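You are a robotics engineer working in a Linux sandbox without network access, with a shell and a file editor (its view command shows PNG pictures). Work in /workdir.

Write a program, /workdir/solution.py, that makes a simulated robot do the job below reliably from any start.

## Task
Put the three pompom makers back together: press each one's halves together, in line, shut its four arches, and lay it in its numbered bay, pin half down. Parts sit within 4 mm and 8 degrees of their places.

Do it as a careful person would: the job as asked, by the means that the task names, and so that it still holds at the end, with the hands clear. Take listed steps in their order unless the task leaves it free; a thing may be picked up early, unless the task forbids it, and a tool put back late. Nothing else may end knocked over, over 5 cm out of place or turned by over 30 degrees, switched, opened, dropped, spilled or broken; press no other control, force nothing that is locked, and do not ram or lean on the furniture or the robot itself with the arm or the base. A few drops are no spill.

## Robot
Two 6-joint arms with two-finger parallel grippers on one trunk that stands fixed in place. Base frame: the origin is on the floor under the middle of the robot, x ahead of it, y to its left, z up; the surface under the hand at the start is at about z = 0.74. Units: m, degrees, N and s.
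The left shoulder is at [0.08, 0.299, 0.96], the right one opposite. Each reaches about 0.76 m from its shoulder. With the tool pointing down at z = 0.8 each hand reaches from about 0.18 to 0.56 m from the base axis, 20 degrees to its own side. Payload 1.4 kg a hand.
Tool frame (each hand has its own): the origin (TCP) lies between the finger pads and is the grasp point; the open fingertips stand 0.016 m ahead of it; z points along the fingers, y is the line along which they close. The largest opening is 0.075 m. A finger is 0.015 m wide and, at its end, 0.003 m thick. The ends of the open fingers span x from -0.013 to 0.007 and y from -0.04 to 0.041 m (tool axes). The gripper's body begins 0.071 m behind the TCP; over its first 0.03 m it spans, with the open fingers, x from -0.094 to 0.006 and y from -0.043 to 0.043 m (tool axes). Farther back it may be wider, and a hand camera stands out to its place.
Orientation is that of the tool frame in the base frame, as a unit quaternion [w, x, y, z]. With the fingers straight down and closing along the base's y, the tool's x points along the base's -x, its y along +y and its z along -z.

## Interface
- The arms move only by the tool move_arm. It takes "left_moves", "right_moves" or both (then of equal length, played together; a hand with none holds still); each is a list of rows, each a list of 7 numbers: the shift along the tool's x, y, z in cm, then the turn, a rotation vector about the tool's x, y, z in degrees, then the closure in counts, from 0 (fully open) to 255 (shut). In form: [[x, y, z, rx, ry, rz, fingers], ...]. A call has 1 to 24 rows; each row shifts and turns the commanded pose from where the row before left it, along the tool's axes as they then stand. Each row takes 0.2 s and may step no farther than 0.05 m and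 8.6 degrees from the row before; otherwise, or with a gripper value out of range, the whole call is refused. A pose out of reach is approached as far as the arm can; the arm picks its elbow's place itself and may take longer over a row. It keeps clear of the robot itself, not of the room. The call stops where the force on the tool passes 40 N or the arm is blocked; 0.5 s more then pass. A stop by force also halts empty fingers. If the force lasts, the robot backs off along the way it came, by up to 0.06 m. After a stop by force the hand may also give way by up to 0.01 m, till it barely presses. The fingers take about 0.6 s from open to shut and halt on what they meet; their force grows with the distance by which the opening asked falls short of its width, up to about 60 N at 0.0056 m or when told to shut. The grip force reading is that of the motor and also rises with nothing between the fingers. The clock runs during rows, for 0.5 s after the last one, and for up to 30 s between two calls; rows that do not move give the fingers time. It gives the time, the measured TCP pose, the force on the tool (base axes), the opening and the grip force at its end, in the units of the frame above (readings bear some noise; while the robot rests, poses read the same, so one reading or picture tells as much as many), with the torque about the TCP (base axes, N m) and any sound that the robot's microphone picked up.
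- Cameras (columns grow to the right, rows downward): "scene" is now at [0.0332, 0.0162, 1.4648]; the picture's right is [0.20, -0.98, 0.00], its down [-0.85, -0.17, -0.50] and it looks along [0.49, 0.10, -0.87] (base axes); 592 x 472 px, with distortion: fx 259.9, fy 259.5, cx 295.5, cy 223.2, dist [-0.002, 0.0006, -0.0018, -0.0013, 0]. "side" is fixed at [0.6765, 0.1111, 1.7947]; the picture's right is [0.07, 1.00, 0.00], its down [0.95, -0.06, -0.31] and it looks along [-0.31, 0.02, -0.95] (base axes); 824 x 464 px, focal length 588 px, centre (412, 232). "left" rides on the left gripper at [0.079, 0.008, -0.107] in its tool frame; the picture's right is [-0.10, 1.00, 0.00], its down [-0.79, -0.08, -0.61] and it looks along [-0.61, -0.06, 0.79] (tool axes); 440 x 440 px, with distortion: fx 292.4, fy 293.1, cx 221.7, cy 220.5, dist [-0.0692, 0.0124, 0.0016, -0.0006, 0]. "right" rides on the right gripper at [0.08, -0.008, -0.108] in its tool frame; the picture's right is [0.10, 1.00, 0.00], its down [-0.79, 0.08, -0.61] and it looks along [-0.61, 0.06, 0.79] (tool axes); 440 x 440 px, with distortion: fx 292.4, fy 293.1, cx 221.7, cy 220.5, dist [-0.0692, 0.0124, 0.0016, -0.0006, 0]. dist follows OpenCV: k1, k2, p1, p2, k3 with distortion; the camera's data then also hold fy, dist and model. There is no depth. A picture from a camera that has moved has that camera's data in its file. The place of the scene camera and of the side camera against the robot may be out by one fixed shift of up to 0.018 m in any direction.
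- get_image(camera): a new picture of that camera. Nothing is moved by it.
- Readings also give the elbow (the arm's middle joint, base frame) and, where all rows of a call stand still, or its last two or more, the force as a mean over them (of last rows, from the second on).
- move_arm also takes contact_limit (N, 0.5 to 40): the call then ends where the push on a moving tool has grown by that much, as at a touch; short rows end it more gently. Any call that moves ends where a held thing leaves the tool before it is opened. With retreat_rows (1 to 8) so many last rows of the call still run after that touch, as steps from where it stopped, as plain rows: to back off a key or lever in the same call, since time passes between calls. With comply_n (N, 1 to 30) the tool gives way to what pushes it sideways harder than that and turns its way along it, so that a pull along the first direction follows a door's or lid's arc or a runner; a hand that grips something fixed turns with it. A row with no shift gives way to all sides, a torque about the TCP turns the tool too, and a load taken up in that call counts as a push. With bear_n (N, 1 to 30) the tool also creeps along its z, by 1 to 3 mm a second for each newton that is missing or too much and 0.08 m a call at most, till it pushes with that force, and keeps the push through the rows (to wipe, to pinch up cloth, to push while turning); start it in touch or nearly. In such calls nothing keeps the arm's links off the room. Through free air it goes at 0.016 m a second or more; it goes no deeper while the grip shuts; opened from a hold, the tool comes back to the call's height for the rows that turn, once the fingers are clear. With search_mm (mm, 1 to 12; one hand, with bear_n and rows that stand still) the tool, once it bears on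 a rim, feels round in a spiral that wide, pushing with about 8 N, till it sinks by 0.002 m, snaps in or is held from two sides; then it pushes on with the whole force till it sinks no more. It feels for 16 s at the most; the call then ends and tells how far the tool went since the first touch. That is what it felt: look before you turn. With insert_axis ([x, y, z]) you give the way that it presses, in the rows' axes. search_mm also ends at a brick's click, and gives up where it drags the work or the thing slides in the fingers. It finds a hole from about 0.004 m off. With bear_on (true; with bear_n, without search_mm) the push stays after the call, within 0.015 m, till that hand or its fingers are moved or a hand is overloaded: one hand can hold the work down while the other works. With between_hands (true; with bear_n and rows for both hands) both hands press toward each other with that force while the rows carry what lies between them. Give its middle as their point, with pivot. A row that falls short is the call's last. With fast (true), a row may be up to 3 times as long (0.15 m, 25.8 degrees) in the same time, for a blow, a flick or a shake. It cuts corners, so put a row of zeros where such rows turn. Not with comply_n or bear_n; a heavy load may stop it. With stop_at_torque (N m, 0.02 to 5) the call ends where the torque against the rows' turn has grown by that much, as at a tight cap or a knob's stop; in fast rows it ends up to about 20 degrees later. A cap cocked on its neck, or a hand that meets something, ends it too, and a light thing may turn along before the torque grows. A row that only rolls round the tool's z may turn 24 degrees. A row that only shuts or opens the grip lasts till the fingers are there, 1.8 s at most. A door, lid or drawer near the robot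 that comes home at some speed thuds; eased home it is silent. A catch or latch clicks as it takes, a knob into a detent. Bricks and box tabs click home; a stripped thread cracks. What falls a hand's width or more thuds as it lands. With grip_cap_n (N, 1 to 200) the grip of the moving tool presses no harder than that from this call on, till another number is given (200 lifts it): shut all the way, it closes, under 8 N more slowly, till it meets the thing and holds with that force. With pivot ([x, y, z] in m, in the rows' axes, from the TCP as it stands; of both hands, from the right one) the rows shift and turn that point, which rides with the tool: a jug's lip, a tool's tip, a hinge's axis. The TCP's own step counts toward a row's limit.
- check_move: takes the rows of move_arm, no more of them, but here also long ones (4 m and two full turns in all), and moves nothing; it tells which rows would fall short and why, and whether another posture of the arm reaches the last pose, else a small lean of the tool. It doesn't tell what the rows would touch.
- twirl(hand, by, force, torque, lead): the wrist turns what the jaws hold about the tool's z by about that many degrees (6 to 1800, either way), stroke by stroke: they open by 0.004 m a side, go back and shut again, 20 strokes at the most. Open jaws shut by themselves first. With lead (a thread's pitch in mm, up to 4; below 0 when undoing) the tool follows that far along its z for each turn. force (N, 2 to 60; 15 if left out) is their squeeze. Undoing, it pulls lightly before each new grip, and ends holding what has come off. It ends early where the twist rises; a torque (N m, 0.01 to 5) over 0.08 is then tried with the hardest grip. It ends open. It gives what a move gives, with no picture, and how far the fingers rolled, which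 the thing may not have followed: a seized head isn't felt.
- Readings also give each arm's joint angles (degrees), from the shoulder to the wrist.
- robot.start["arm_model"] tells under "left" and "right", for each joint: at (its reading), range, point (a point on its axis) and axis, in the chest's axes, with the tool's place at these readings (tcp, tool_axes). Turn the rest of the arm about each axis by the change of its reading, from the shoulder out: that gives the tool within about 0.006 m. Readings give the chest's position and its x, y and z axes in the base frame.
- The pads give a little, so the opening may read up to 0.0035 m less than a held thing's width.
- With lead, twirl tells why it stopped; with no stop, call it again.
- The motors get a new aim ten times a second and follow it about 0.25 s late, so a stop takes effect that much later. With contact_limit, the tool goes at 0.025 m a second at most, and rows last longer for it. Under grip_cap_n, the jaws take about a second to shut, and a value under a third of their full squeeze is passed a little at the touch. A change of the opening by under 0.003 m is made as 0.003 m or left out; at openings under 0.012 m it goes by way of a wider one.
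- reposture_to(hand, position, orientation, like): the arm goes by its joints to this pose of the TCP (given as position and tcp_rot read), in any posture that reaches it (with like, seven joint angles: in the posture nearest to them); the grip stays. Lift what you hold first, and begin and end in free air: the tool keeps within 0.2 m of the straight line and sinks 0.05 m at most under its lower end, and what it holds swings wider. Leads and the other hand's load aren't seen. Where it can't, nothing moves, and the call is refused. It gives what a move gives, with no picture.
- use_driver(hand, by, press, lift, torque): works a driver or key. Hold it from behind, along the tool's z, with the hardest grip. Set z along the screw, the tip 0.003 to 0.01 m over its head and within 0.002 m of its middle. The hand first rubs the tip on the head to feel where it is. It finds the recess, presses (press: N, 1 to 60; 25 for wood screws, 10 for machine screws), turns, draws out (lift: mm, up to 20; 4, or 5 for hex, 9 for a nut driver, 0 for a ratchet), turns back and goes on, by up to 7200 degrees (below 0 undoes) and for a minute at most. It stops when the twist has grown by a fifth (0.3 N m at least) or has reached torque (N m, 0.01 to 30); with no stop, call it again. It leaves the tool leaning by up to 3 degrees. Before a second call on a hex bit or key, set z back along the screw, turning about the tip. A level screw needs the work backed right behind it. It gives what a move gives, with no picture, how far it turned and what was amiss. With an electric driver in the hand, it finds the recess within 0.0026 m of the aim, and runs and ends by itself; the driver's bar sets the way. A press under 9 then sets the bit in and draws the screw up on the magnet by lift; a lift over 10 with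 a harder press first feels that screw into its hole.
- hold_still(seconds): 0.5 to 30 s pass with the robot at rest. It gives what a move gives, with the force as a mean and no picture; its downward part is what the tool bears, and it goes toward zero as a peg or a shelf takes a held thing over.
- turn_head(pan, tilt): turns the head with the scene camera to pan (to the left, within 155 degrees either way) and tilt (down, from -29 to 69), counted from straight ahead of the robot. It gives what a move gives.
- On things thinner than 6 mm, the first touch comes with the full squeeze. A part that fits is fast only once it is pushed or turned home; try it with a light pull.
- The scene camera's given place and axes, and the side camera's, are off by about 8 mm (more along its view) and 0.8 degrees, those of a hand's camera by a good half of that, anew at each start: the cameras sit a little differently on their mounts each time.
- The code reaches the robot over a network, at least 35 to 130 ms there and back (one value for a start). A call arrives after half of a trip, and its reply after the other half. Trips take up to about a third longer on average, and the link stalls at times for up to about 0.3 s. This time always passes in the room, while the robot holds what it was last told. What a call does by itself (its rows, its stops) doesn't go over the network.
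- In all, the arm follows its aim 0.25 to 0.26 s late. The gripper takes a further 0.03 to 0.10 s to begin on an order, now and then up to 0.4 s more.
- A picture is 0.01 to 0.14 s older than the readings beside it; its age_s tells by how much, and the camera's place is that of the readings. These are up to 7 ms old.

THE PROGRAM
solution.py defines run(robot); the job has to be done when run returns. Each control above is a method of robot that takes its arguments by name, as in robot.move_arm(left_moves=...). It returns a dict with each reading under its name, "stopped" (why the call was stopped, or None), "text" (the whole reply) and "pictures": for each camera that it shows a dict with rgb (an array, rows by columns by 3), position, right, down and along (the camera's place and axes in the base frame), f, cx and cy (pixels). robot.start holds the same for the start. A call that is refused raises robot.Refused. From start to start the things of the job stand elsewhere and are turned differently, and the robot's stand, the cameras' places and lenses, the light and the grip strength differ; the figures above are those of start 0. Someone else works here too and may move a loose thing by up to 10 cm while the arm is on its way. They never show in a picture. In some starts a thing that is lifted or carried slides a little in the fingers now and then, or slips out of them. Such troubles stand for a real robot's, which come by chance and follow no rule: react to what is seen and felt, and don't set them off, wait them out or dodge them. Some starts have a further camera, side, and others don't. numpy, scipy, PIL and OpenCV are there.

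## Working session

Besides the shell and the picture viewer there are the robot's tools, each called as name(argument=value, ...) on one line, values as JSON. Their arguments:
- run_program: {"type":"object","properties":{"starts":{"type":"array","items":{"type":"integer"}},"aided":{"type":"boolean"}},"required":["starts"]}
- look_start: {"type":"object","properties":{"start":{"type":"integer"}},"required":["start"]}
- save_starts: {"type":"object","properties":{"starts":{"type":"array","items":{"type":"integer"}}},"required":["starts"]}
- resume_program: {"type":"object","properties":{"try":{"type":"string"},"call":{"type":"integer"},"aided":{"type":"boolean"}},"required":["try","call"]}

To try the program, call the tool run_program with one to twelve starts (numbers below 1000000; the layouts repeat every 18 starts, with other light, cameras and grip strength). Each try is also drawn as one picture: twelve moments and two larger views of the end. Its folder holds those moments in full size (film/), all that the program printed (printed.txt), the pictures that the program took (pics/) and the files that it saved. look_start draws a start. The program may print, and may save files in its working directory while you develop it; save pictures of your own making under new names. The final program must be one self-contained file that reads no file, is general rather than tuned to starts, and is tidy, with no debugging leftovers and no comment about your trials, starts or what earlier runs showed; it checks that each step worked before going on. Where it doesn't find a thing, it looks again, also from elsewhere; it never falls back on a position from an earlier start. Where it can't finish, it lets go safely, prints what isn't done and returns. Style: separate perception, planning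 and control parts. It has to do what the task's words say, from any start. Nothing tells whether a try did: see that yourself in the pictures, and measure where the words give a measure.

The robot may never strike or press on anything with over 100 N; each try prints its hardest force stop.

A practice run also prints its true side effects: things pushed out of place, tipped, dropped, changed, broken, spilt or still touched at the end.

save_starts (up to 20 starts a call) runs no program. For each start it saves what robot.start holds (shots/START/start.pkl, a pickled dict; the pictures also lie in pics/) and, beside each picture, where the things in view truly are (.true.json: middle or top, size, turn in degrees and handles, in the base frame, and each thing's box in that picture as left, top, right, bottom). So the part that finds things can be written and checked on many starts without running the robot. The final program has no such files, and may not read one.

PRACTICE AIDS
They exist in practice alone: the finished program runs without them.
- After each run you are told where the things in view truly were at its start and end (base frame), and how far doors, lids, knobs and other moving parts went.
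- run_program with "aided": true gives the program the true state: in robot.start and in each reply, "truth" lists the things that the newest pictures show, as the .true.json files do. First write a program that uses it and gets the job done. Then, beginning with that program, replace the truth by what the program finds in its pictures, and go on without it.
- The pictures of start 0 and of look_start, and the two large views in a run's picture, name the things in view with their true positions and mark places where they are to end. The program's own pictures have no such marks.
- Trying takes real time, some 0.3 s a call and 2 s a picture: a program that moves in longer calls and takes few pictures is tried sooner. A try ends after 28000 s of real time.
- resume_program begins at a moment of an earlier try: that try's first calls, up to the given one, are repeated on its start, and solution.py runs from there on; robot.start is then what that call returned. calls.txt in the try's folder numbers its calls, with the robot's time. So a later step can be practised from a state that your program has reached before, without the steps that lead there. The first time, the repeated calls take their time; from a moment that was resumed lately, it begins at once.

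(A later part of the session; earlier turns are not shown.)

```bash
cd /workdir; ls; ls src dev; wc -l src/*.py; cat src/0_head.py src/1_shapes.py
```

```text
dev
pics
runs
shots
solution.py
src
start0
tmp
tools_view.py
dev:
__pycache__
base.py
build.py
calib.py
calib2.py
cam.py
case.py
dry.py
dv.py
e1.py
ed.py
fing.py
fing2.py
full.py
hold.py
kin.py
mont.py
plot.py
pom.py
refine.py
reinit.py
shape.py
tr.py
vis.py
x1.py
x2.py
x3.py
x4.py
x5.py
x6.py
x7.py
x8.py
x9.py

src:
0_head.py
1_shapes.py
2_fit.py
3_find.py
4_calib.py
5_control.py
6_plan.py
7_scene.py
8_job.py
  121 src/0_head.py
  233 src/1_shapes.py
  261 src/2_fit.py
  214 src/3_find.py
  179 src/4_calib.py
  187 src/5_control.py
  307 src/6_plan.py
  172 src/7_scene.py
  324 src/8_job.py
 1998 total
"""Reassembles three pompom makers and lays each in its numbered bay.

Parts of this file: geometry, shapes, perception, calibration, control, planning, job.
Lengths are in metres and angles in radians, unless a name or a comment says otherwise.
Poses are 4 x 4 matrices in the base frame.
"""
from dataclasses import dataclass, replace
from functools import lru_cache
from itertools import product

import cv2
import numpy as np
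from scipy import sparse
from scipy.spatial import cKDTree
from scipy.spatial.transform import Rotation

MM = 1e-3
DEG = np.pi / 180
SIZES = (38, 48, 58)
BOARD_TOP = 0.749
TIP = 0.016                     # fingertips ahead of the TCP
MAX_GAP = 0.075


class Setback(Exception):
    """A step did not work; the job looks again and tries anew."""


# =============================================================================================
# Geometry
# =============================================================================================

def rotation(vector):
    return cv2.Rodrigues(np.asarray(vector, float))[0]


def rotation_vector(matrix):
    return Rotation.from_matrix(matrix[..., :3, :3]).as_rotvec()


def pose(position=(0, 0, 0), axes=np.eye(3)):
    result = np.eye(4)
    result[:3, :3], result[:3, 3] = axes, position
    return result


def shift(x=0.0, y=0.0, z=0.0):
    return pose((x, y, z))


def turn(x=0.0, y=0.0, z=0.0):
    return pose(axes=rotation((x, y, z)))


def level(x, y, z, yaw):
    return shift(x, y, z) @ turn(z=yaw)


def inverse(a):
    return pose(-a[:3, :3].T @ a[:3, 3], a[:3, :3].T)


def apply(a, points):
    return np.asarray(points, float) @ a[:3, :3].T + a[:3, 3]


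def apply_all(poses, points):
    return points @ poses[..., :3, :3].swapaxes(-1, -2) + poses[..., None, :3, 3]


def raised(a, height):
    return shift(z=height) @ a


def difference(a, b):
    """Shift and rotation vector, in base axes, that take pose a to pose b."""
    turned = rotation_vector(b[..., :3, :3] @ a[..., :3, :3].swapaxes(-1, -2))
    return np.concatenate([b[..., :3, 3] - a[..., :3, 3], turned], -1)


def displaced(a, change):
    return pose(a[:3, 3] + change[:3], rotation(change[3:6]) @ a[:3, :3])


def distance(a, b):
    return np.linalg.norm(a[:3, 3] - b[:3, 3])


def yaw_of(a):
    return np.arctan2(a[..., 1, 0], a[..., 0, 0])


def heading_of(tools):
    """The direction in which a tool's camera looks, seen from above."""
    return np.arctan2(-tools[..., 1, 0], -tools[..., 0, 0])


def tilt_of(a):
    return np.arccos(np.clip(a[2, 2], -1, 1))


def levelled(a):
    return level(*a[:3, 3], yaw_of(a))


def wrap(angle, period=2 * np.pi):
    return (angle + period / 2) % period - period / 2


def polar(radius, angle):
    return np.stack([radius * np.cos(angle), radius * np.sin(angle)], -1)


def ramp(values, start, end):
    return np.clip((values - start) / (end - start), 0, 1).astype(np.float32)


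def tool_down(yaw=0.0, pitch=0.0, roll=0.0):
    """Fingers down, closing along y; pitch leans the hand back, roll leans it to the right."""
    return turn(z=yaw) @ turn(y=-pitch) @ turn(x=roll) @ turn(y=np.pi)


# =============================================================================================
# Shapes (drawn in millimetres)
# =============================================================================================

HUB, ARCH, STEEL, PRINT, WOOD, FINGER = range(6)
LABEL = {38: 6, 48: 7, 58: 8}
HOLDER = (0, "holder")          # things are named (size, kind)
HALF_HEIGHT = 16 * MM           # a half's origin lies in the plane where the halves meet
REST = {"pin": HALF_HEIGHT, "socket": 0.0, "maker": HALF_HEIGHT, "holder": 0.0}      # origin over the underside
WIDE_OPEN = 169 * DEG
BOARD_HALF, HOLDER_HALF = np.array([180, 440]) * MM, np.array([69, 107]) * MM
BAY_FLOOR, HOLDER_TOP = 7 * MM, 20.4 * MM
BAY_PLACE = {38: (9 * MM, 74 * MM), 48: (9 * MM, 10 * MM), 58: (9 * MM, -64 * MM)}


@dataclass(frozen=True)
class Mesh:
    """Triangles with a material and a link each; link k > 0 turns about hinges[k - 1]."""
    faces: np.ndarray
    material: np.ndarray
    link: np.ndarray
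    hinges: np.ndarray


def build_mesh(pieces, hinges=()):
    counts = [len(faces) for faces, _, _ in pieces]
    return Mesh(np.concatenate([p[0] for p in pieces]) * MM, np.repeat([p[1] for p in pieces], counts),
                np.repeat([p[2] for p in pieces], counts), np.reshape(hinges, (-1, 3)) * MM)


def loft(rings, endless=False):
    """Outward-facing triangles between successive closed rings."""
    rings = np.asarray(rings, float)
    k, n, _ = rings.shape
    i, j = np.meshgrid(np.arange(k if endless else k - 1), np.arange(n), indexing="ij")
    a, b, c, d = i * n + j, i * n + (j + 1) % n, (i + 1) % k * n + (j + 1) % n, (i + 1) % k * n + j
    corners = np.concatenate([np.stack([a, b, c], -1), np.stack([a, c, d], -1)])
    faces = [rings.reshape(-1, 3)[corners.reshape(-1, 3)]]
    for ring in () if endless else (rings[0], rings[-1][::-1]):
        faces.append(np.stack([np.roll(ring, -1, 0), ring, np.broadcast_to(ring.mean(0), ring.shape)], 1))
    faces = np.concatenate(faces)
    return faces if np.linalg.det(faces).sum() > 0 else faces[:, ::-1]


def at_height(outline, z):
    return np.c_[outline, np.full(len(outline), z)]


def lathe(profile, x=0.0, sides=14):
    around = np.arange(sides) * 2 * np.pi / sides
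    return loft([at_height(polar(radius, around) + (x, 0), z) for radius, z in profile])


def wall(xs, inner, outer, bottom, top):
    return loft([[(x, a, bottom), (x, b, bottom), (x, b, top), (x, a, top)]
                 for x, a, b in np.broadcast(xs, inner, outer)])


def block(low, high, cells):
    faces = []
    for k, (side, order) in product(range(3), ((high, 1), (low, -1))):
        i, j = (k + 1) % 3, (k + 2) % 3
        grid = np.full((cells[i] + 1, cells[j] + 1, 3), float(side[k]))
        grid[..., i] = np.linspace(low[i], high[i], cells[i] + 1)[:, None]
        grid[..., j] = np.linspace(low[j], high[j], cells[j] + 1)
        a, b, c, d = grid[:-1, :-1], grid[1:, :-1], grid[1:, 1:], grid[:-1, 1:]
        both = np.concatenate([np.stack([a, b, c], 2), np.stack([a, c, d], 2)])
        faces.append(both.reshape(-1, 3, 3)[:, ::order])
    return np.concatenate(faces)


def hinge_reach(size):
    """From the middle of a maker to a hinge."""
    return (size / 2 + 10) * MM


def disc_width(size):
    return 0.746 * size * MM


def hub_faces(size):
    """One end of the bar and one side of the pierced disc."""
    h = hinge_reach(size) / MM
    width = np.r_[np.linspace(0.133 * size, 5.25, 9), 4.7, 3.15, 0.8]
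    faces = [wall(np.r_[np.linspace(0, h, 9), h + 2.4, h + 4.2, h + 5.25], -width, width, 0, 3)]
    for first, middle, last in ((10, 50, 70), (70, 90, 110), (110, 130, 170)):
        around = np.linspace(first, last, 13) * DEG
        rim = polar(size * (0.373 - 0.0175 * (1 - np.abs(np.cos(6 * around))) ** 1.5), around)
        rim = np.r_[rim, rim[-1:] * 0.75, rim[-1:] * 0.5, [[0, 0]], rim[:1] * 0.5, rim[:1] * 0.75]
        centre = polar(0.258 * size, middle * DEG)
        hole = centre + 0.056 * size * (rim - centre) / np.linalg.norm(rim - centre, axis=1)[:, None]
        rings = [at_height(rim, 0.4), at_height(rim, 2.55), at_height(hole, 2.55), at_height(hole, 0.4)]
        faces.append(loft(rings, endless=True))
    return np.concatenate(faces)


def arch_faces(size):
    """A shut arch: the trough, the arm to the hinge at +x, the barrel and the catch."""
    h, outer, inner = hinge_reach(size) / MM, size / 2 + 0.58, 0.198 * size
    across = polar(1, np.linspace(0, np.pi, 11)).round(9)
    across = np.sign(across) * np.abs(across) ** 0.35
    profile = np.r_[across * ((outer - inner) / 2, 7.55), across[::-1] * ((outer - inner) / 2 - 2.1, 6.55)]
    profile += (outer + inner) / 2, 8.3
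    trough = loft([np.c_[polar(profile[:, 0], a) + (0, 0.52), profile[:, 1]] for a in np.linspace(0, np.pi, 17)])
    catch_x = np.r_[np.linspace(inner, h - 6.3, 5), h + np.array([-3.5, 0.5, 4.8, 9.9])]
    catch_y = np.r_[[0.62] * 5, 4.9, 5.5, 4.65, 6.8]
    catch = wall(catch_x, catch_y, catch_y + np.r_[[2.3] * 5, [1.7] * 4], 3.8, 15.35)
    arm = wall(np.linspace(-h, -inner, 6), 0.62, 2.92, 3.8, 15.35)
    return np.concatenate([trough, catch, arm, lathe([(4.95, 3.8), (4.95, 15.35)], -h)]) * (-1, -1, 1)


def half_pieces(size, socket, first_link=1):
    h = hinge_reach(size) / MM
    pieces = [(lathe([(6.4, 2.9), (5, 5.5), (3.65, 16)]), HUB, 0), (lathe([(3.5, -0.05), (3.5, 0.1)], sides=8), PRINT, 0)]
    if not socket:
        pieces.append((lathe([(1.35, 16), (1.35, 24.3), (0.7, 25.3)], sides=8), STEEL, 0))
    for link, sign in enumerate((1, -1), first_link):
        pieces += [(hub_faces(size) * (sign, sign, 1), HUB, 0), (arch_faces(size) * (sign, sign, 1), ARCH, link),
                   (lathe([(2, -0.2), (2, 16.05)], sign * h, 10), STEEL, 0)]
    if socket:
        return [(((0, 0, 16) + faces * (1, 1, -1))[:, ::-1], material, link) for faces, material, link in pieces]
    return [(faces - (0, 0, 16), material, link) for faces, material, link in pieces]


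@lru_cache(None)
def part_mesh(size, kind):
    """A "pin" half, a "socket" half or a whole "maker". An arch's angle is 0 when shut."""
    h = hinge_reach(size) / MM
    hinges = [(h, 0, 0), (-h, 0, 0)]
    if kind == "maker":
        return build_mesh(half_pieces(size, False) + half_pieces(size, True, 3), hinges * 2)
    return build_mesh(half_pieces(size, kind == "socket"), hinges)


@lru_cache(None)
def holder_mesh():
    top, floor, pieces, edge = HOLDER_TOP / MM, BAY_FLOOR / MM, [], 107
    for size in SIZES:
        x, y = np.divide(BAY_PLACE[size], MM)
        near, far, right, left = x - size / 2 - 23.1, x + size / 2 + 23.1, y - size / 2 - 2.3, y + size / 2 + 2.3
        pieces += [(block((-69, left, 0), (69, edge, top), (8, 1, 2)), WOOD, 0),
                   (block((-69, right, 0), (near, left, top), (2, 3, 2)), WOOD, 0),
                   (block((far, right, 0), (69, left, top), (1, 3, 2)), WOOD, 0),
                   (block((near, right, 0), (far, left, floor), (8, 5, 1)), HUB, 0),
                   (block((-65.6, y - 18.1, top), (-47.2, y + 18.1, top + 0.1), (4, 6, 1)), LABEL[size], 0)]
        edge = right
    return build_mesh(pieces + [(block((-69, -107, 0), (69, edge, top), (8, 1, 2)), WOOD, 0)])


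def title(name):
    return "holder" if name == HOLDER else f"{name[0]} mm {name[1]}" + " half" * (name[1] != "maker")


def bay_pose(holder, size):
    """Where a maker lies in its bay."""
    return levelled(holder) @ shift(*BAY_PLACE[size], BAY_FLOOR + HALF_HEIGHT)


def finger_mesh(gap):
    """The two wedge-shaped fingers in the tool frame."""
    z = np.r_[16, 15, 13, 10, np.linspace(5, -50, 12)]
    rounding = np.r_[4.45, 2.2, 0.7, [0] * 13]
    front = np.interp(z, (-50, 16), (10.6, 8.2)) - rounding
    back = np.interp(z, (-50, 16), (-51.6, -5.25)) + rounding
    thick = np.interp(z, (-50, -20, 0, 13, 16), (19, 7.4, 3.35, 2.05, 0.4))
    one = loft([[(a, 0, h), ((2 * a + b) / 3, 0, h), ((a + 2 * b) / 3, 0, h), (b, 0, h), (b, t, h), (a, t, h), (a, t / 2, h)]
                for a, b, t, h in zip(front, back, thick, z)]) + (0, gap / MM / 2, 0)
    return build_mesh([(one, FINGER, 0), ((one * (1, -1, 1))[:, ::-1], FINGER, 0)])


def box_corners(xs, ys, zs):
    return np.array(list(product(xs, ys, zs)), float) * MM


class Body:
    """A mesh at a pose, with the angles of its arches."""

    def __init__(self, mesh, place, angles=()):
        self.mesh, self.pose, self.angles = mesh, place.copy(), np.array(angles, float)

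    def at(self, place):
        return Body(self.mesh, place, self.angles)

    def facing(self, yaw):
        """The same part, described so that its x axis points to the side of this direction."""
        if abs(wrap(yaw_of(self.pose) - yaw)) <= np.pi / 2:
            return self
        return Body(self.mesh, self.pose @ turn(z=np.pi), self.angles.reshape(-1, 2)[:, ::-1].ravel())

    def faces(self):
        faces = self.mesh.faces.copy()
        for link, (angle, hinge) in enumerate(zip(self.angles, self.mesh.hinges), 1):
            own = self.mesh.link == link
            faces[own] = (faces[own] - hinge) @ rotation((0, 0, angle)).T + hinge
        return apply(self.pose, faces)

    def motion(self, points, links):
        """How points on these links move with shift, rotation and arch angles."""
        rates = np.zeros((len(points), 6 + len(self.angles), 3))
        rates[:, :3] = np.eye(3)
        rates[:, 3:6] = np.cross(np.eye(3), (points - self.pose[:3, 3])[:, None])
        for link, hinge in enumerate(apply(self.pose, self.mesh.hinges), 1):
            rates[links == link, 5 + link] = np.cross(self.pose[:3, 2], points[links == link] - hinge)
        return rates

    def change_from(self, other):
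        return np.r_[difference(other.pose, self.pose), self.angles - other.angles]

    def changed(self, change):
        return Body(self.mesh, displaced(self.pose, change), self.angles + change[6:])


def company(things, name):
    """The things that this one lies on or under."""
    def together(a, b):
        if a == HOLDER:
            return (np.abs(apply(inverse(things[a].pose), things[b].pose[:3, 3])[:2]) < HOLDER_HALF + 0.01).all()
        return together(b, a) if b == HOLDER else distance(things[a].pose, things[b].pose) < 0.04

    return [other for other in things if other != name and together(name, other)]


def laden_holder(things, without=None):
    """The holder and the parts in it as one rigid body."""
    holder = things[HOLDER]
    faces, material = [holder_mesh().faces], [holder_mesh().material]
    for name in set(company(things, HOLDER)) - {without}:
        faces.append(apply(inverse(holder.pose), things[name].faces()))
        material.append(np.where(things[name].mesh.material == ARCH, LABEL[name[0]], things[name].mesh.material))
    material = np.concatenate(material)
    return Body(Mesh(np.concatenate(faces), material, 0 * material, np.zeros((0, 3))), holder.pose)
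```

```bash
cd /workdir; cat src/2_fit.py src/3_find.py
```

```text
# =============================================================================================
# Perception: fitting shapes to a picture
# =============================================================================================

OPPONENT = np.float32([[0.33, 0.33, 0.33], [1, 0, -1], [-0.5, 1, -0.5]])
COARSE_TO_FINE = ((6, 6), (3, 6), (2, 4), (1, 10))        # pixel size, iterations
FAR_TO_FINE = ((10, 6),) + COARSE_TO_FINE
NEAR_TO_FINE = ((3, 4), (2, 3), (1, 10))


def blur(image, sigma):
    return cv2.GaussianBlur(image, (0, 0), sigma)


def colour_traits(rgb):
    """Greenness, blueness and lightness; a change of light shifts them alike for all colours."""
    log = np.log(rgb + 8)
    return np.stack([log[..., 1] - log[..., 0], log[..., 2] - log[..., 1], log.mean(-1)], -1)


def camera_pose(picture):
    u, _, v = np.linalg.svd(np.array([picture["right"], picture["down"], picture["along"]], float).T)
    return pose(picture["position"], u @ v)


class View:
    """An undistorted picture with its camera and the pixels that are of use."""

    def __init__(self, picture, camera):
        self.camera = camera
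        self.focal = np.array([picture["f"], picture.get("fy", picture["f"])])
        self.centre = np.array([picture["cx"], picture["cy"]])
        lens = np.array([[self.focal[0], 0, self.centre[0]], [0, self.focal[1], self.centre[1]], [0, 0, 1]])
        self.size = np.array(picture["rgb"].shape[1::-1])
        maps = cv2.initUndistortRectifyMap(lens, np.array(picture.get("dist", [0] * 5), float), None, lens,
                                           tuple(self.size), cv2.CV_32FC1)
        self.image = cv2.remap(np.float32(picture["rgb"]), *maps, cv2.INTER_CUBIC, None, cv2.BORDER_REPLICATE).clip(0, 255)
        self.usable = cv2.remap(np.ones(self.image.shape[:2], np.float32), *maps, cv2.INTER_NEAREST)
        self.fingers, self.clear_of_fingers = [], np.ones_like(self.usable)

    def project(self, points):
        local = apply(inverse(self.camera), points)
        depth = np.maximum(local[..., 2:], 1e-3)
        return local[..., :2] / depth * self.focal + self.centre, depth[..., 0]

    def hide(self, corners, mask=None):
        """Leaves out whatever lies behind the convex solid with these corners."""
        steps = np.linspace(0, 1, 6)[:, None, None, None]
        pixels, depth = self.project((corners[:, None] * steps + corners * (1 - steps)).reshape(-1, 3))
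        if (depth > 0.015).sum() > 2:
            cv2.fillConvexPoly(self.usable if mask is None else mask, cv2.convexHull(np.int32(pixels[depth > 0.015])), 0)


def rasterise(pixels, depth, width, height):
    """Index of the nearest triangle (-1 for none) and its inverse depth at each pixel."""
    def spans(first, count):
        return np.arange(count.sum()) - np.repeat(np.cumsum(count) - count - first, count)

    def safe(divisor):
        return np.where(np.abs(divisor) < 1e-9, 1e-9, divisor)

    def whole(values, limit):
        return np.clip(np.ceil(values), 0, limit).astype(int)

    top = whole(pixels[..., 1].min(1), height)
    rows = whole(pixels[..., 1].max(1), height) - top
    face, y = np.repeat(np.arange(len(pixels)), rows), spans(top, rows)
    a = pixels[face]
    b = np.roll(a, 1, 1)
    along = (y[:, None] - a[..., 1]) / safe(b[..., 1] - a[..., 1])
    crossing, x = (along >= 0) & (along <= 1), a[..., 0] + along * (b[..., 0] - a[..., 0])
    left = whole(np.where(crossing, x, 1e9).min(1), width)
    count = np.maximum(whole(np.where(crossing, x, -1e9).max(1), width) - left, 0)
    corners = np.dstack([pixels, 1 / depth])
    normal = np.cross(corners[:, 1] - corners[:, 0], corners[:, 2] - corners[:, 0])
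    slope = -normal[:, :2] / safe(normal[:, 2:])
    offset = corners[:, 0, 2] - (slope * pixels[:, 0]).sum(1)
    x = spans(left, count)
    nearness = np.repeat(offset[face] + slope[face, 1] * y, count) + np.repeat(slope[face, 0], count) * x
    keys = (np.clip(nearness, 0, 1e3) * 1e5).astype(np.int64) << 16 | np.repeat(face + 1, count)
    buffer = np.zeros(width * height, np.int64)
    np.maximum.at(buffer, np.repeat(y * width, count) + x, keys)
    buffer = buffer.reshape(height, width)
    return (buffer & 65535) - 1, (buffer >> 16) * 1e-5


class Patch:
    """The part of a view around some bodies, at a given pixel size."""

    def __init__(self, view, bodies, scale):
        pixels, depth = view.project(np.concatenate([body.faces()[:, 0] for body in bodies]))
        pixels, margin = pixels[depth > 0.02], 10 + 4 * scale
        if not len(pixels):
            raise Setback("the thing is behind the camera")
        self.view, self.scale = view, scale
        self.corner = np.clip(pixels.min(0) - margin, 0, view.size).astype(int)
        self.width, self.height = (np.clip(pixels.max(0) + margin, 0, view.size).astype(int) - self.corner) // scale
        if min(self.width, self.height) < 4:
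            raise Setback("the thing is out of view")
        window = np.s_[self.corner[1]:self.corner[1] + self.height * scale, self.corner[0]:self.corner[0] + self.width * scale]
        self.image = blur(self.shrink(view.image[window]), 0.55 if scale == 1 else 0.9)
        self.usable = self.shrink(view.usable[window])
        self.softness = 0.8 if scale == 1 else 1.0

    def shrink(self, image):
        return cv2.resize(image, (self.width, self.height), interpolation=cv2.INTER_AREA)


class Rendering:
    """Bodies drawn into a patch at twice its resolution, in the colours that the patch shows there."""

    def __init__(self, patch, bodies):
        self.patch, self.bodies = patch, bodies
        self._draw()
        self._paint()

    def _draw(self):
        patch, view = self.patch, self.patch.view
        faces = np.concatenate([body.faces() for body in self.bodies])
        normals = np.cross(faces[:, 1] - faces[:, 0], faces[:, 2] - faces[:, 0])
        pixels, depth = view.project(faces)
        facing = np.flatnonzero(((normals * (faces[:, 0] - view.camera[:3, 3])).sum(1) < -1e-14) & (depth.min(1) > 0.02))
        samples = (pixels[facing] - patch.corner + 0.5) * 2 / patch.scale - 0.5
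        ids, self.nearness = rasterise(samples, depth[facing], 2 * patch.width, 2 * patch.height)
        shown = np.bincount(ids.ravel() + 1, minlength=len(facing) + 1)[1:] > 0
        if shown.sum() < 10:
            raise Setback("the thing is out of view")
        self.ids = np.r_[0, np.cumsum(shown)][ids + 1]
        shown = facing[shown]
        self.centres = faces[shown].mean(1)
        self.normals = normals[shown] / np.linalg.norm(normals[shown], axis=1)[:, None]
        self.owner = np.repeat(np.arange(len(self.bodies)), [len(body.mesh.faces) for body in self.bodies])[shown]
        self.material = np.concatenate([body.mesh.material for body in self.bodies])[shown]
        self.link = np.concatenate([body.mesh.link for body in self.bodies])[shown]

    def _paint(self):
        """Faces of one material that lie near each other and face the same way share their colour."""
        patch, fine = self.patch, self.patch.scale == 1
        cover = blur(patch.shrink(np.float32(self.ids > 0)), patch.softness)
        bare, reach = ((cover < 0.04) * patch.usable)[..., None], 2.0 if fine else 5.0
        self.background = ((blur(patch.image * bare, reach) + 0.003 * blur(patch.image * bare, 10) + 1e-6 * patch.image.mean((0, 1)))
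                           / (blur(bare, reach) + 0.003 * blur(bare, 10) + 1e-6)[..., None])
        rows, columns = np.nonzero(self.ids)
        face, pixel = self.ids[rows, columns] - 1, rows // 2 * patch.width + columns // 2
        gather = sparse.csr_matrix((patch.usable.ravel()[pixel] + np.float32(1e-4), (face, pixel)),
                                   shape=(len(self.centres), patch.width * patch.height))
        traits = np.float32(np.c_[self.normals / (0.3 if fine else 0.8), (self.centres - self.centres.mean(0)) / (0.015 if fine else 0.06)])
        kinds = self.material + 16 * self.owner
        share = []
        for kind in np.unique(kinds):
            own = np.flatnonzero(kinds == kind)
            norm = (traits[own] ** 2).sum(1) / 2
            likeness = np.exp(traits[own] @ traits[own].T - norm[:, None] - norm) + 1e-4
            share.append((own, likeness / (likeness @ np.asarray(gather[own].sum(1)))))
        self.colours, residual = np.zeros((len(self.centres) + 1, 3), np.float32), patch.image
        for _ in range(3):
            sums = gather @ residual.reshape(-1, 3)
            for own, weights in share:
                self.colours[own + 1] = (self.colours[own + 1] + weights @ sums[own]).clip(0, 255)
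            self.image = blur(patch.shrink(self.colours[self.ids]), patch.softness) + (1 - cover)[..., None] * self.background
            residual = patch.image - self.image

    def zone(self, chosen):
        """How far each usable pixel is covered by the chosen faces."""
        return self.patch.shrink(np.float32(np.r_[False, chosen][self.ids])) * self.patch.usable

    def sensitivity(self, count):
        """Change of each pixel's opponent colours with each freedom of the first bodies."""
        patch, view = self.patch, self.patch.view
        rates = []
        for index, body in enumerate(self.bodies[:count]):
            rates.append(body.motion(self.centres, self.link) * (self.owner == index)[:, None, None])
        rates = np.concatenate(rates, 1) @ view.camera[:3, :3]
        local = apply(inverse(view.camera), self.centres)[:, None]
        flow = np.float32((rates[..., :2] - rates[..., 2:] * local[..., :2] / local[..., 2:]) / local[..., 2:] * view.focal / patch.scale)
        total = 0
        for axis, (down, right) in enumerate(((0, 1), (1, 0))):
            y, x = np.nonzero(self.ids[:2 * patch.height - down, :2 * patch.width - right] != self.ids[down:, right:])
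            a, b, behind = self.ids[y, x], self.ids[y + down, x + right], self.background[y // 2, x // 2]
            step = np.where(a[:, None] > 0, self.colours[a], behind) - np.where(b[:, None] > 0, self.colours[b], behind)
            front = np.where(self.nearness[y, x] > self.nearness[y + down, x + right], a, b) - 1
            change = flow[front, :, axis, None] * (step @ OPPONENT.T)[:, None] / 4
            pixel = np.r_[y // 2 * patch.width + x // 2, (y + down) // 2 * patch.width + (x + right) // 2]
            spread = sparse.csr_matrix((np.ones(len(pixel), np.float32), (pixel, np.tile(np.arange(len(a)), 2))),
                                       shape=(patch.width * patch.height, len(a)))
            total = total + spread @ change.reshape(len(a), flow.shape[1] * 3)
        total = blur(total.reshape(patch.height, patch.width, -1), patch.softness)
        return total.reshape(patch.width * patch.height, -1, 3), flow

    def agreement(self, owner):
        """Share of the picture's fine structure around a body that the rendering explains, and the pixels that took part."""
        near = (blur(self.zone(self.owner == owner), 1.5) > 0.08) & (blur(self.patch.usable, 1.5) > 0.9)
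        seen, drawn = (((image - blur(image, 2.5)) @ OPPONENT.T)[near] for image in (blur(self.patch.image, 0.7), blur(self.image, 0.7)))
        return float((seen * drawn).sum() / np.sqrt((seen ** 2).sum() * (drawn ** 2).sum() + 1e-9)), int(near.sum())

    def tints(self, owner):
        """Colour traits that the picture shows on a body, for each (material, link) of which enough shows."""
        tints, own = {}, self.owner == owner
        for material, link in set(zip(self.material[own], self.link[own])):
            weight = self.zone(own & (self.material == material) & (self.link == link)) ** 4
            if weight.sum() > 12:
                tints[material, link] = colour_traits(np.tensordot(weight, self.patch.image, 2) / weight.sum())
        return tints


@dataclass
class Fit:
    body: Body
    covariance: np.ndarray
    agreement: float
    pixels: int
    tints: dict


def freedom(body, slide=0.015, rise=0.015, tilt=0.08, spin=0.08, swing=0.2):
    """How far a body and its arches may be from a guess."""
    return np.r_[slide, slide, rise, tilt, tilt, spin, [swing] * len(body.angles)]


def fit_bodies(view, guesses, still=(), stages=COARSE_TO_FINE, freedoms=None):
    """Moves the guessed bodies, as far as their freedoms allow, till their rendering matches the view."""
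    freedoms = freedoms or [freedom(body) for body in guesses]
    stiffness, ends = np.concatenate(freedoms) ** -2.0, np.cumsum([len(f) for f in freedoms])
    bodies = list(guesses)
    for scale, iterations in stages:
        patch = Patch(view, bodies, scale)
        for _ in range(iterations):
            drawn = Rendering(patch, bodies + list(still) + view.fingers)
            slopes, flow = drawn.sensitivity(len(bodies))
            residual = (patch.image - drawn.image) @ OPPONENT.T
            if scale == 1:
                residual -= 0.8 * blur(residual, 4)
            active = np.flatnonzero(blur(drawn.zone(drawn.owner < len(bodies)), 1.3) * patch.usable > 0.02)
            if len(active) < 20:
                raise Setback("the thing is hidden")
            gain = 1 / (blur(np.maximum(patch.image, drawn.image).mean(2), 2).ravel()[active] + 40)
            misfit = ((residual.reshape(-1, 3)[active] * gain[:, None]) ** 2).sum(1)
            noise = np.percentile(misfit, 75) + 1e-6
            weight = gain * np.sqrt(patch.usable.ravel()[active] / (1 + misfit / (noise * (6 if scale == 1 else 20))) / (10 * noise))
            rows = np.float64(slopes[active] * weight[:, None, None]).transpose(1, 0, 2).reshape(len(stiffness), -1)
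            strayed = np.concatenate([body.change_from(guess) for body, guess in zip(bodies, guesses)])
            covariance = np.linalg.inv(rows @ rows.T + np.diag(stiffness))
            step = 1.4 * covariance @ (rows @ (residual.reshape(-1, 3)[active] * weight[:, None]).ravel() - stiffness * strayed)
            bodies = [body.changed(change) for body, change in zip(bodies, np.split(step, ends))]
            moved = np.linalg.norm(np.einsum("fpa,p->fa", flow, step), axis=1)[drawn.owner < len(bodies)]
            if np.sqrt(np.mean(moved ** 2)) < (0.03 if scale == 1 else 0.06):
                break
    return [Fit(body, covariance[end - len(free):end, end - len(free):end], *drawn.agreement(index), drawn.tints(index))
            for index, (body, free, end) in enumerate(zip(bodies, freedoms, ends))]



def best_fits(view, guesses, freedoms, schedules):
    """Tries one schedule of pixel sizes after another till the first body fits well."""
    tried = []
    for stages in schedules:
        tried.append(fit_bodies(view, guesses, (), stages, freedoms))
        if tried[-1][0].agreement > 0.85:
            break
    return max(tried, key=lambda fits: fits[0].agreement)


# =============================================================================================
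# Perception: finding things by their colour and outline
# =============================================================================================

CELL = 2 * MM
YAW_STEP = 5 * DEG
ARCH_COLOUR = {38: "white", 48: "teal", 58: "blue"}


def rectangle(x, y, half_x, half_y):
    return np.array([[[x - half_x, y - half_y], [x + half_x, y - half_y], [x + half_x, y + half_y], [x - half_x, y + half_y]]])


def stencil(outlines, yaw, reach):
    """The area of these flat polygons, turned by yaw, on a grid of cells around their origin."""
    cells = int(reach / CELL)
    mask = np.zeros((2 * cells + 1, 2 * cells + 1), np.uint8)
    for outline in (outlines @ rotation((0, 0, yaw))[:2, :2].T / CELL + cells)[..., ::-1]:
        cv2.fillConvexPoly(mask, np.int32(outline * 16), 1, shift=4)
    return mask


def contrast_kernel(mask):
    """Mean inside the mask's edge less the mean in a band around it."""
    away, within = (cv2.distanceTransform(area, cv2.DIST_L2, 3) for area in (1 - mask, mask))
    inside, band = (within > 0) & (within < 12), (away > 1.5) & (away < 6)
    return np.float32(inside / inside.sum() - band / band.sum())


def response(evidence, kernel):
    return cv2.filter2D(evidence, -1, kernel, borderType=cv2.BORDER_CONSTANT)


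def peaks(score, count):
    score = score.copy()
    for _ in range(count):
        cell = np.unravel_index(np.argmax(score), score.shape)
        yield float(score[cell]), cell
        cv2.circle(score, (int(cell[1]), int(cell[0])), int(0.025 / CELL), -9, -1)


@lru_cache(None)
def part_kernels(size):
    """Kernels for the hub at each yaw and for an arch, about its hinge, at each direction."""
    mesh = part_mesh(size, "pin")
    upward = np.cross(mesh.faces[:, 1] - mesh.faces[:, 0], mesh.faces[:, 2] - mesh.faces[:, 0])[:, 2] > 1e-10
    hub, arch = mesh.faces[upward & (mesh.link == 0), :, :2], mesh.faces[upward & (mesh.link == 1), :, :2] - mesh.hinges[0, :2]
    reach = hinge_reach(size)
    return ([contrast_kernel(stencil(hub, yaw, reach + 0.02)) for yaw in np.arange(0, np.pi, YAW_STEP)],
            [contrast_kernel(stencil(arch, yaw, 2 * reach + 0.025)) for yaw in np.arange(0, 2 * np.pi, YAW_STEP)])


def grid(low, high, height):
    xs, ys = (np.arange(a, b, CELL) for a, b in zip(low, high))
    return np.stack(np.meshgrid(xs, ys, [height], indexing="ij"), -1)[:, :, 0]


def laid_flat(view, points):
    """Colour traits at a grid of points, and how sharply each is seen (0 for not at all)."""
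    pixels, depth = view.project(points)
    pixels = np.float32(pixels.clip(-9, 9999))
    softened = blur(view.image, max(0.3, 0.4 * CELL * view.focal[0] / max(np.median(depth), 0.3)))
    seen = np.uint8(cv2.remap(view.usable * view.clear_of_fingers, pixels, None, cv2.INTER_NEAREST) * (depth > 0.02))
    sharpness = ramp(cv2.distanceTransform(seen, cv2.DIST_L2, 3), 1, 20) * np.maximum(depth, 0.02) ** -3.0
    return colour_traits(cv2.remap(softened, pixels, None, cv2.INTER_LINEAR)), np.float32(sharpness)


def on_board(board, points, margin=0.0):
    return (np.abs(apply(inverse(board), points)[..., :2]) < BOARD_HALF - margin).all(-1)


def find_board(view):
    """Score and pose of the brown work board."""
    points = grid((0.1, -0.85), (0.9, 0.85), BOARD_TOP)
    traits, sharpness = laid_flat(view, points)
    redness = -traits[..., 0] - traits[..., 1]
    brown = ramp(redness, *np.percentile(redness[sharpness > 0], (30, 90))) * (sharpness > 0)
    found = []
    for yaw in np.arange(-10, 11, 2) * DEG:
        (score, cell), = peaks(response(brown, contrast_kernel(stencil(rectangle(0, 0, *BOARD_HALF), yaw, 0.49))), 1)
        found.append((score, level(*points[cell], yaw)))
    return max(found, key=lambda entry: entry[0])


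class TopView:
    """Views laid flat at the height of the parts and merged, as evidence for each colour."""

    def __init__(self, views, board, height=BOARD_TOP + 0.012):
        self.points = grid(board[:2, 3] - BOARD_HALF - 0.14, board[:2, 3] + BOARD_HALF + 0.14, height)
        self.off_limits = ~on_board(board, self.points, np.array([-0.035, -0.1]))
        self.colours, self.sharpness = dict.fromkeys(("white", "teal", "blue", "grey", "wood"), 0), {}
        for view in views:
            traits, sharpness = laid_flat(view, self.points)
            inside = (sharpness > 0) & on_board(board, self.points, 0.02)
            if inside.sum() > 500:
                for name, evidence in self._classify(traits, inside).items():
                    self.colours[name] = self.colours[name] + evidence * sharpness ** 4
                self.sharpness[view] = sharpness
        if not self.sharpness:
            raise Setback("the board is not in view")
        total = sum(sharpness ** 4 for sharpness in self.sharpness.values()) + 1e-6
        self.colours = {name: evidence / total for name, evidence in self.colours.items()}

    @staticmethod
    def _classify(traits, inside):
        """Colours are judged against the bare board around them, so the light does not matter."""
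        usual = np.median(traits[inside], 0)
        bare = np.float32(inside & (np.abs(traits - usual) < (0.1, 0.08, 0.7)).all(2))
        around = (blur(traits * bare[..., None], 12) + 0.02 * usual) / (blur(bare, 12) + 0.02)[..., None]
        green, blue, light = np.moveaxis(traits - around, 2, 0)
        colours = {"blue": ramp(blue, 0.35, 0.7), "wood": ramp(usual[1] - traits[..., 1], 0.05, 0.14)}
        colours["teal"] = ramp(green, 0.4, 0.75) * (1 - colours["blue"])
        plain = ramp(green + blue, 0.12, 0.32) * (1 - colours["blue"]) * (1 - colours["teal"])
        return colours | {"white": plain * ramp(light, -0.05, 0.3), "grey": plain * ramp(light, 0.3, 0.05)}

    def best_view(self, body):
        cells = np.rint((body.faces()[::20, 0, :2] - self.points[0, 0, :2]) / CELL).astype(int)
        cells = tuple(cells.clip(0, np.subtract(self.points.shape[:2], 1)).T)
        return max(self.sharpness, key=lambda view: np.mean(self.sharpness[view][cells] ** 0.2))

    def find_parts(self, size, count, openings=(WIDE_OPEN,)):
        """The best places for a half or a maker: (score, x, y, yaw, arch angles)."""
        hubs, arches = part_kernels(size)
        margin = int(hinge_reach(size) / CELL) + 2
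        arches = [np.pad(response(self.colours[ARCH_COLOUR[size]], kernel), margin) for kernel in arches]
        rows, columns = self.points.shape[:2]

        def swings(index, end, cells=np.s_[:, :]):
            row, column = np.rint(polar(hinge_reach(size) / CELL, index * YAW_STEP + end * np.pi)).astype(int) + margin
            directions = np.rint(index + (np.array(openings) + end * np.pi) / YAW_STEP).astype(int) % len(arches)
            return np.array([arches[d][row:row + rows, column:column + columns][cells] for d in directions])

        scores = []
        for index, kernel in enumerate(hubs):
            hub, arms = response(self.colours["grey"], kernel), swings(index, 0).max(0) + swings(index, 1).max(0)
            scores.append((hub + arms + np.minimum(hub, arms)) / 4)
        found = []
        for score, cell in peaks(np.max(scores, 0) - self.off_limits, count):
            index = int(np.argmax([layer[cell] for layer in scores]))
            angles = [openings[np.argmax(swings(index, end, cell))] for end in (0, 1)]
            found.append((score, *self.points[cell][:2], index * YAW_STEP, angles))
        return found

    def find_holder(self):
        """The likeliest pose of the holder, by its wood and its three labels."""
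        shapes = [("wood", rectangle(0, 0, *HOLDER_HALF), 1 / 2)]
        shapes += [(ARCH_COLOUR[size], rectangle(-0.0565, BAY_PLACE[size][1], 0.009, 0.018), 1 / 6) for size in SIZES]
        found = []
        for yaw in np.arange(-60 * DEG, 61 * DEG, YAW_STEP):
            (score, cell), = peaks(sum(weight * response(self.colours[colour], contrast_kernel(stencil(outline, yaw, 0.145)))
                                       for colour, outline, weight in shapes) - self.off_limits, 1)
            found.append((score, level(*self.points[cell][:2], BOARD_TOP, yaw)))
        return max(found, key=lambda entry: entry[0])[1]


# =============================================================================================
# Perception: telling what a thing is
# =============================================================================================

ANY_OPENING = tuple(np.arange(0, 171, 10) * DEG)


@dataclass
class Sighting:
    name: tuple
    view: View
    fit: Fit


def colour_match(tint, size):
    """How well a tint, taken against the grey hub, goes with the colour of this size (0 to 1)."""
    green, blue, light = tint
    if ARCH_COLOUR[size] == "white":
        return ramp(light, -0.05, 0.25) * ramp(green + blue, -0.22, -0.1) * ramp(max(green, blue), 0.3, 0.15)
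    return ramp(green, 0.15, 0.45) * ramp(blue, 0.35, 0.2) if ARCH_COLOUR[size] == "teal" else ramp(blue, 0.15, 0.4)


def arch_colour_match(fit, size):
    """The mean match of the arches that show."""
    arches = [tint for (material, _), tint in fit.tints.items() if material == ARCH and (HUB, 0) in fit.tints]
    return np.mean([colour_match(tint - fit.tints[HUB, 0], size) for tint in arches] or 0)


def convincing(fit, name):
    if name == HOLDER:
        return fit.agreement > 0.45
    return fit.agreement > 0.62 and arch_colour_match(fit, name[0]) > 0.35


def sight(top, name, guess, still=(), **limits):
    """A sighting of the named thing close to a guess, or None."""
    view = top.best_view(guess)
    stages = FAR_TO_FINE if name == HOLDER or distance(view.camera, guess.pose) < 0.3 else NEAR_TO_FINE
    try:
        fit, = fit_bodies(view, [guess], still, stages, [freedom(guess, **limits)])
    except Setback:
        return None
    sunk = abs(fit.body.change_from(guess)[2]) > 1.2 * limits["rise"] + 2 * MM
    return Sighting(name, view, fit) if convincing(fit, name) and not sunk else None


def best_of(sightings):
    return max(filter(None, sightings), key=lambda sighting: sighting.fit.agreement, default=None)


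def recognise_parts(top, size, kinds, openings, taken):
    """At each likely place that is not taken, the kind of part that fits best."""
    for score, x, y, yaw, angles in top.find_parts(size, 6, openings):
        guesses = {kind: Body(part_mesh(size, kind), level(x, y, BOARD_TOP + REST[kind], yaw), angles * (1 + (kind == "maker")))
                   for kind in kinds}
        if score > 0.14 and all(np.hypot(x - place[0, 3], y - place[1, 3]) > 0.03 for place in taken):
            yield best_of(sight(top, (size, kind), guess, slide=0.01, rise=0.008, tilt=0.05, swing=0.08) for kind, guess in guesses.items())
```

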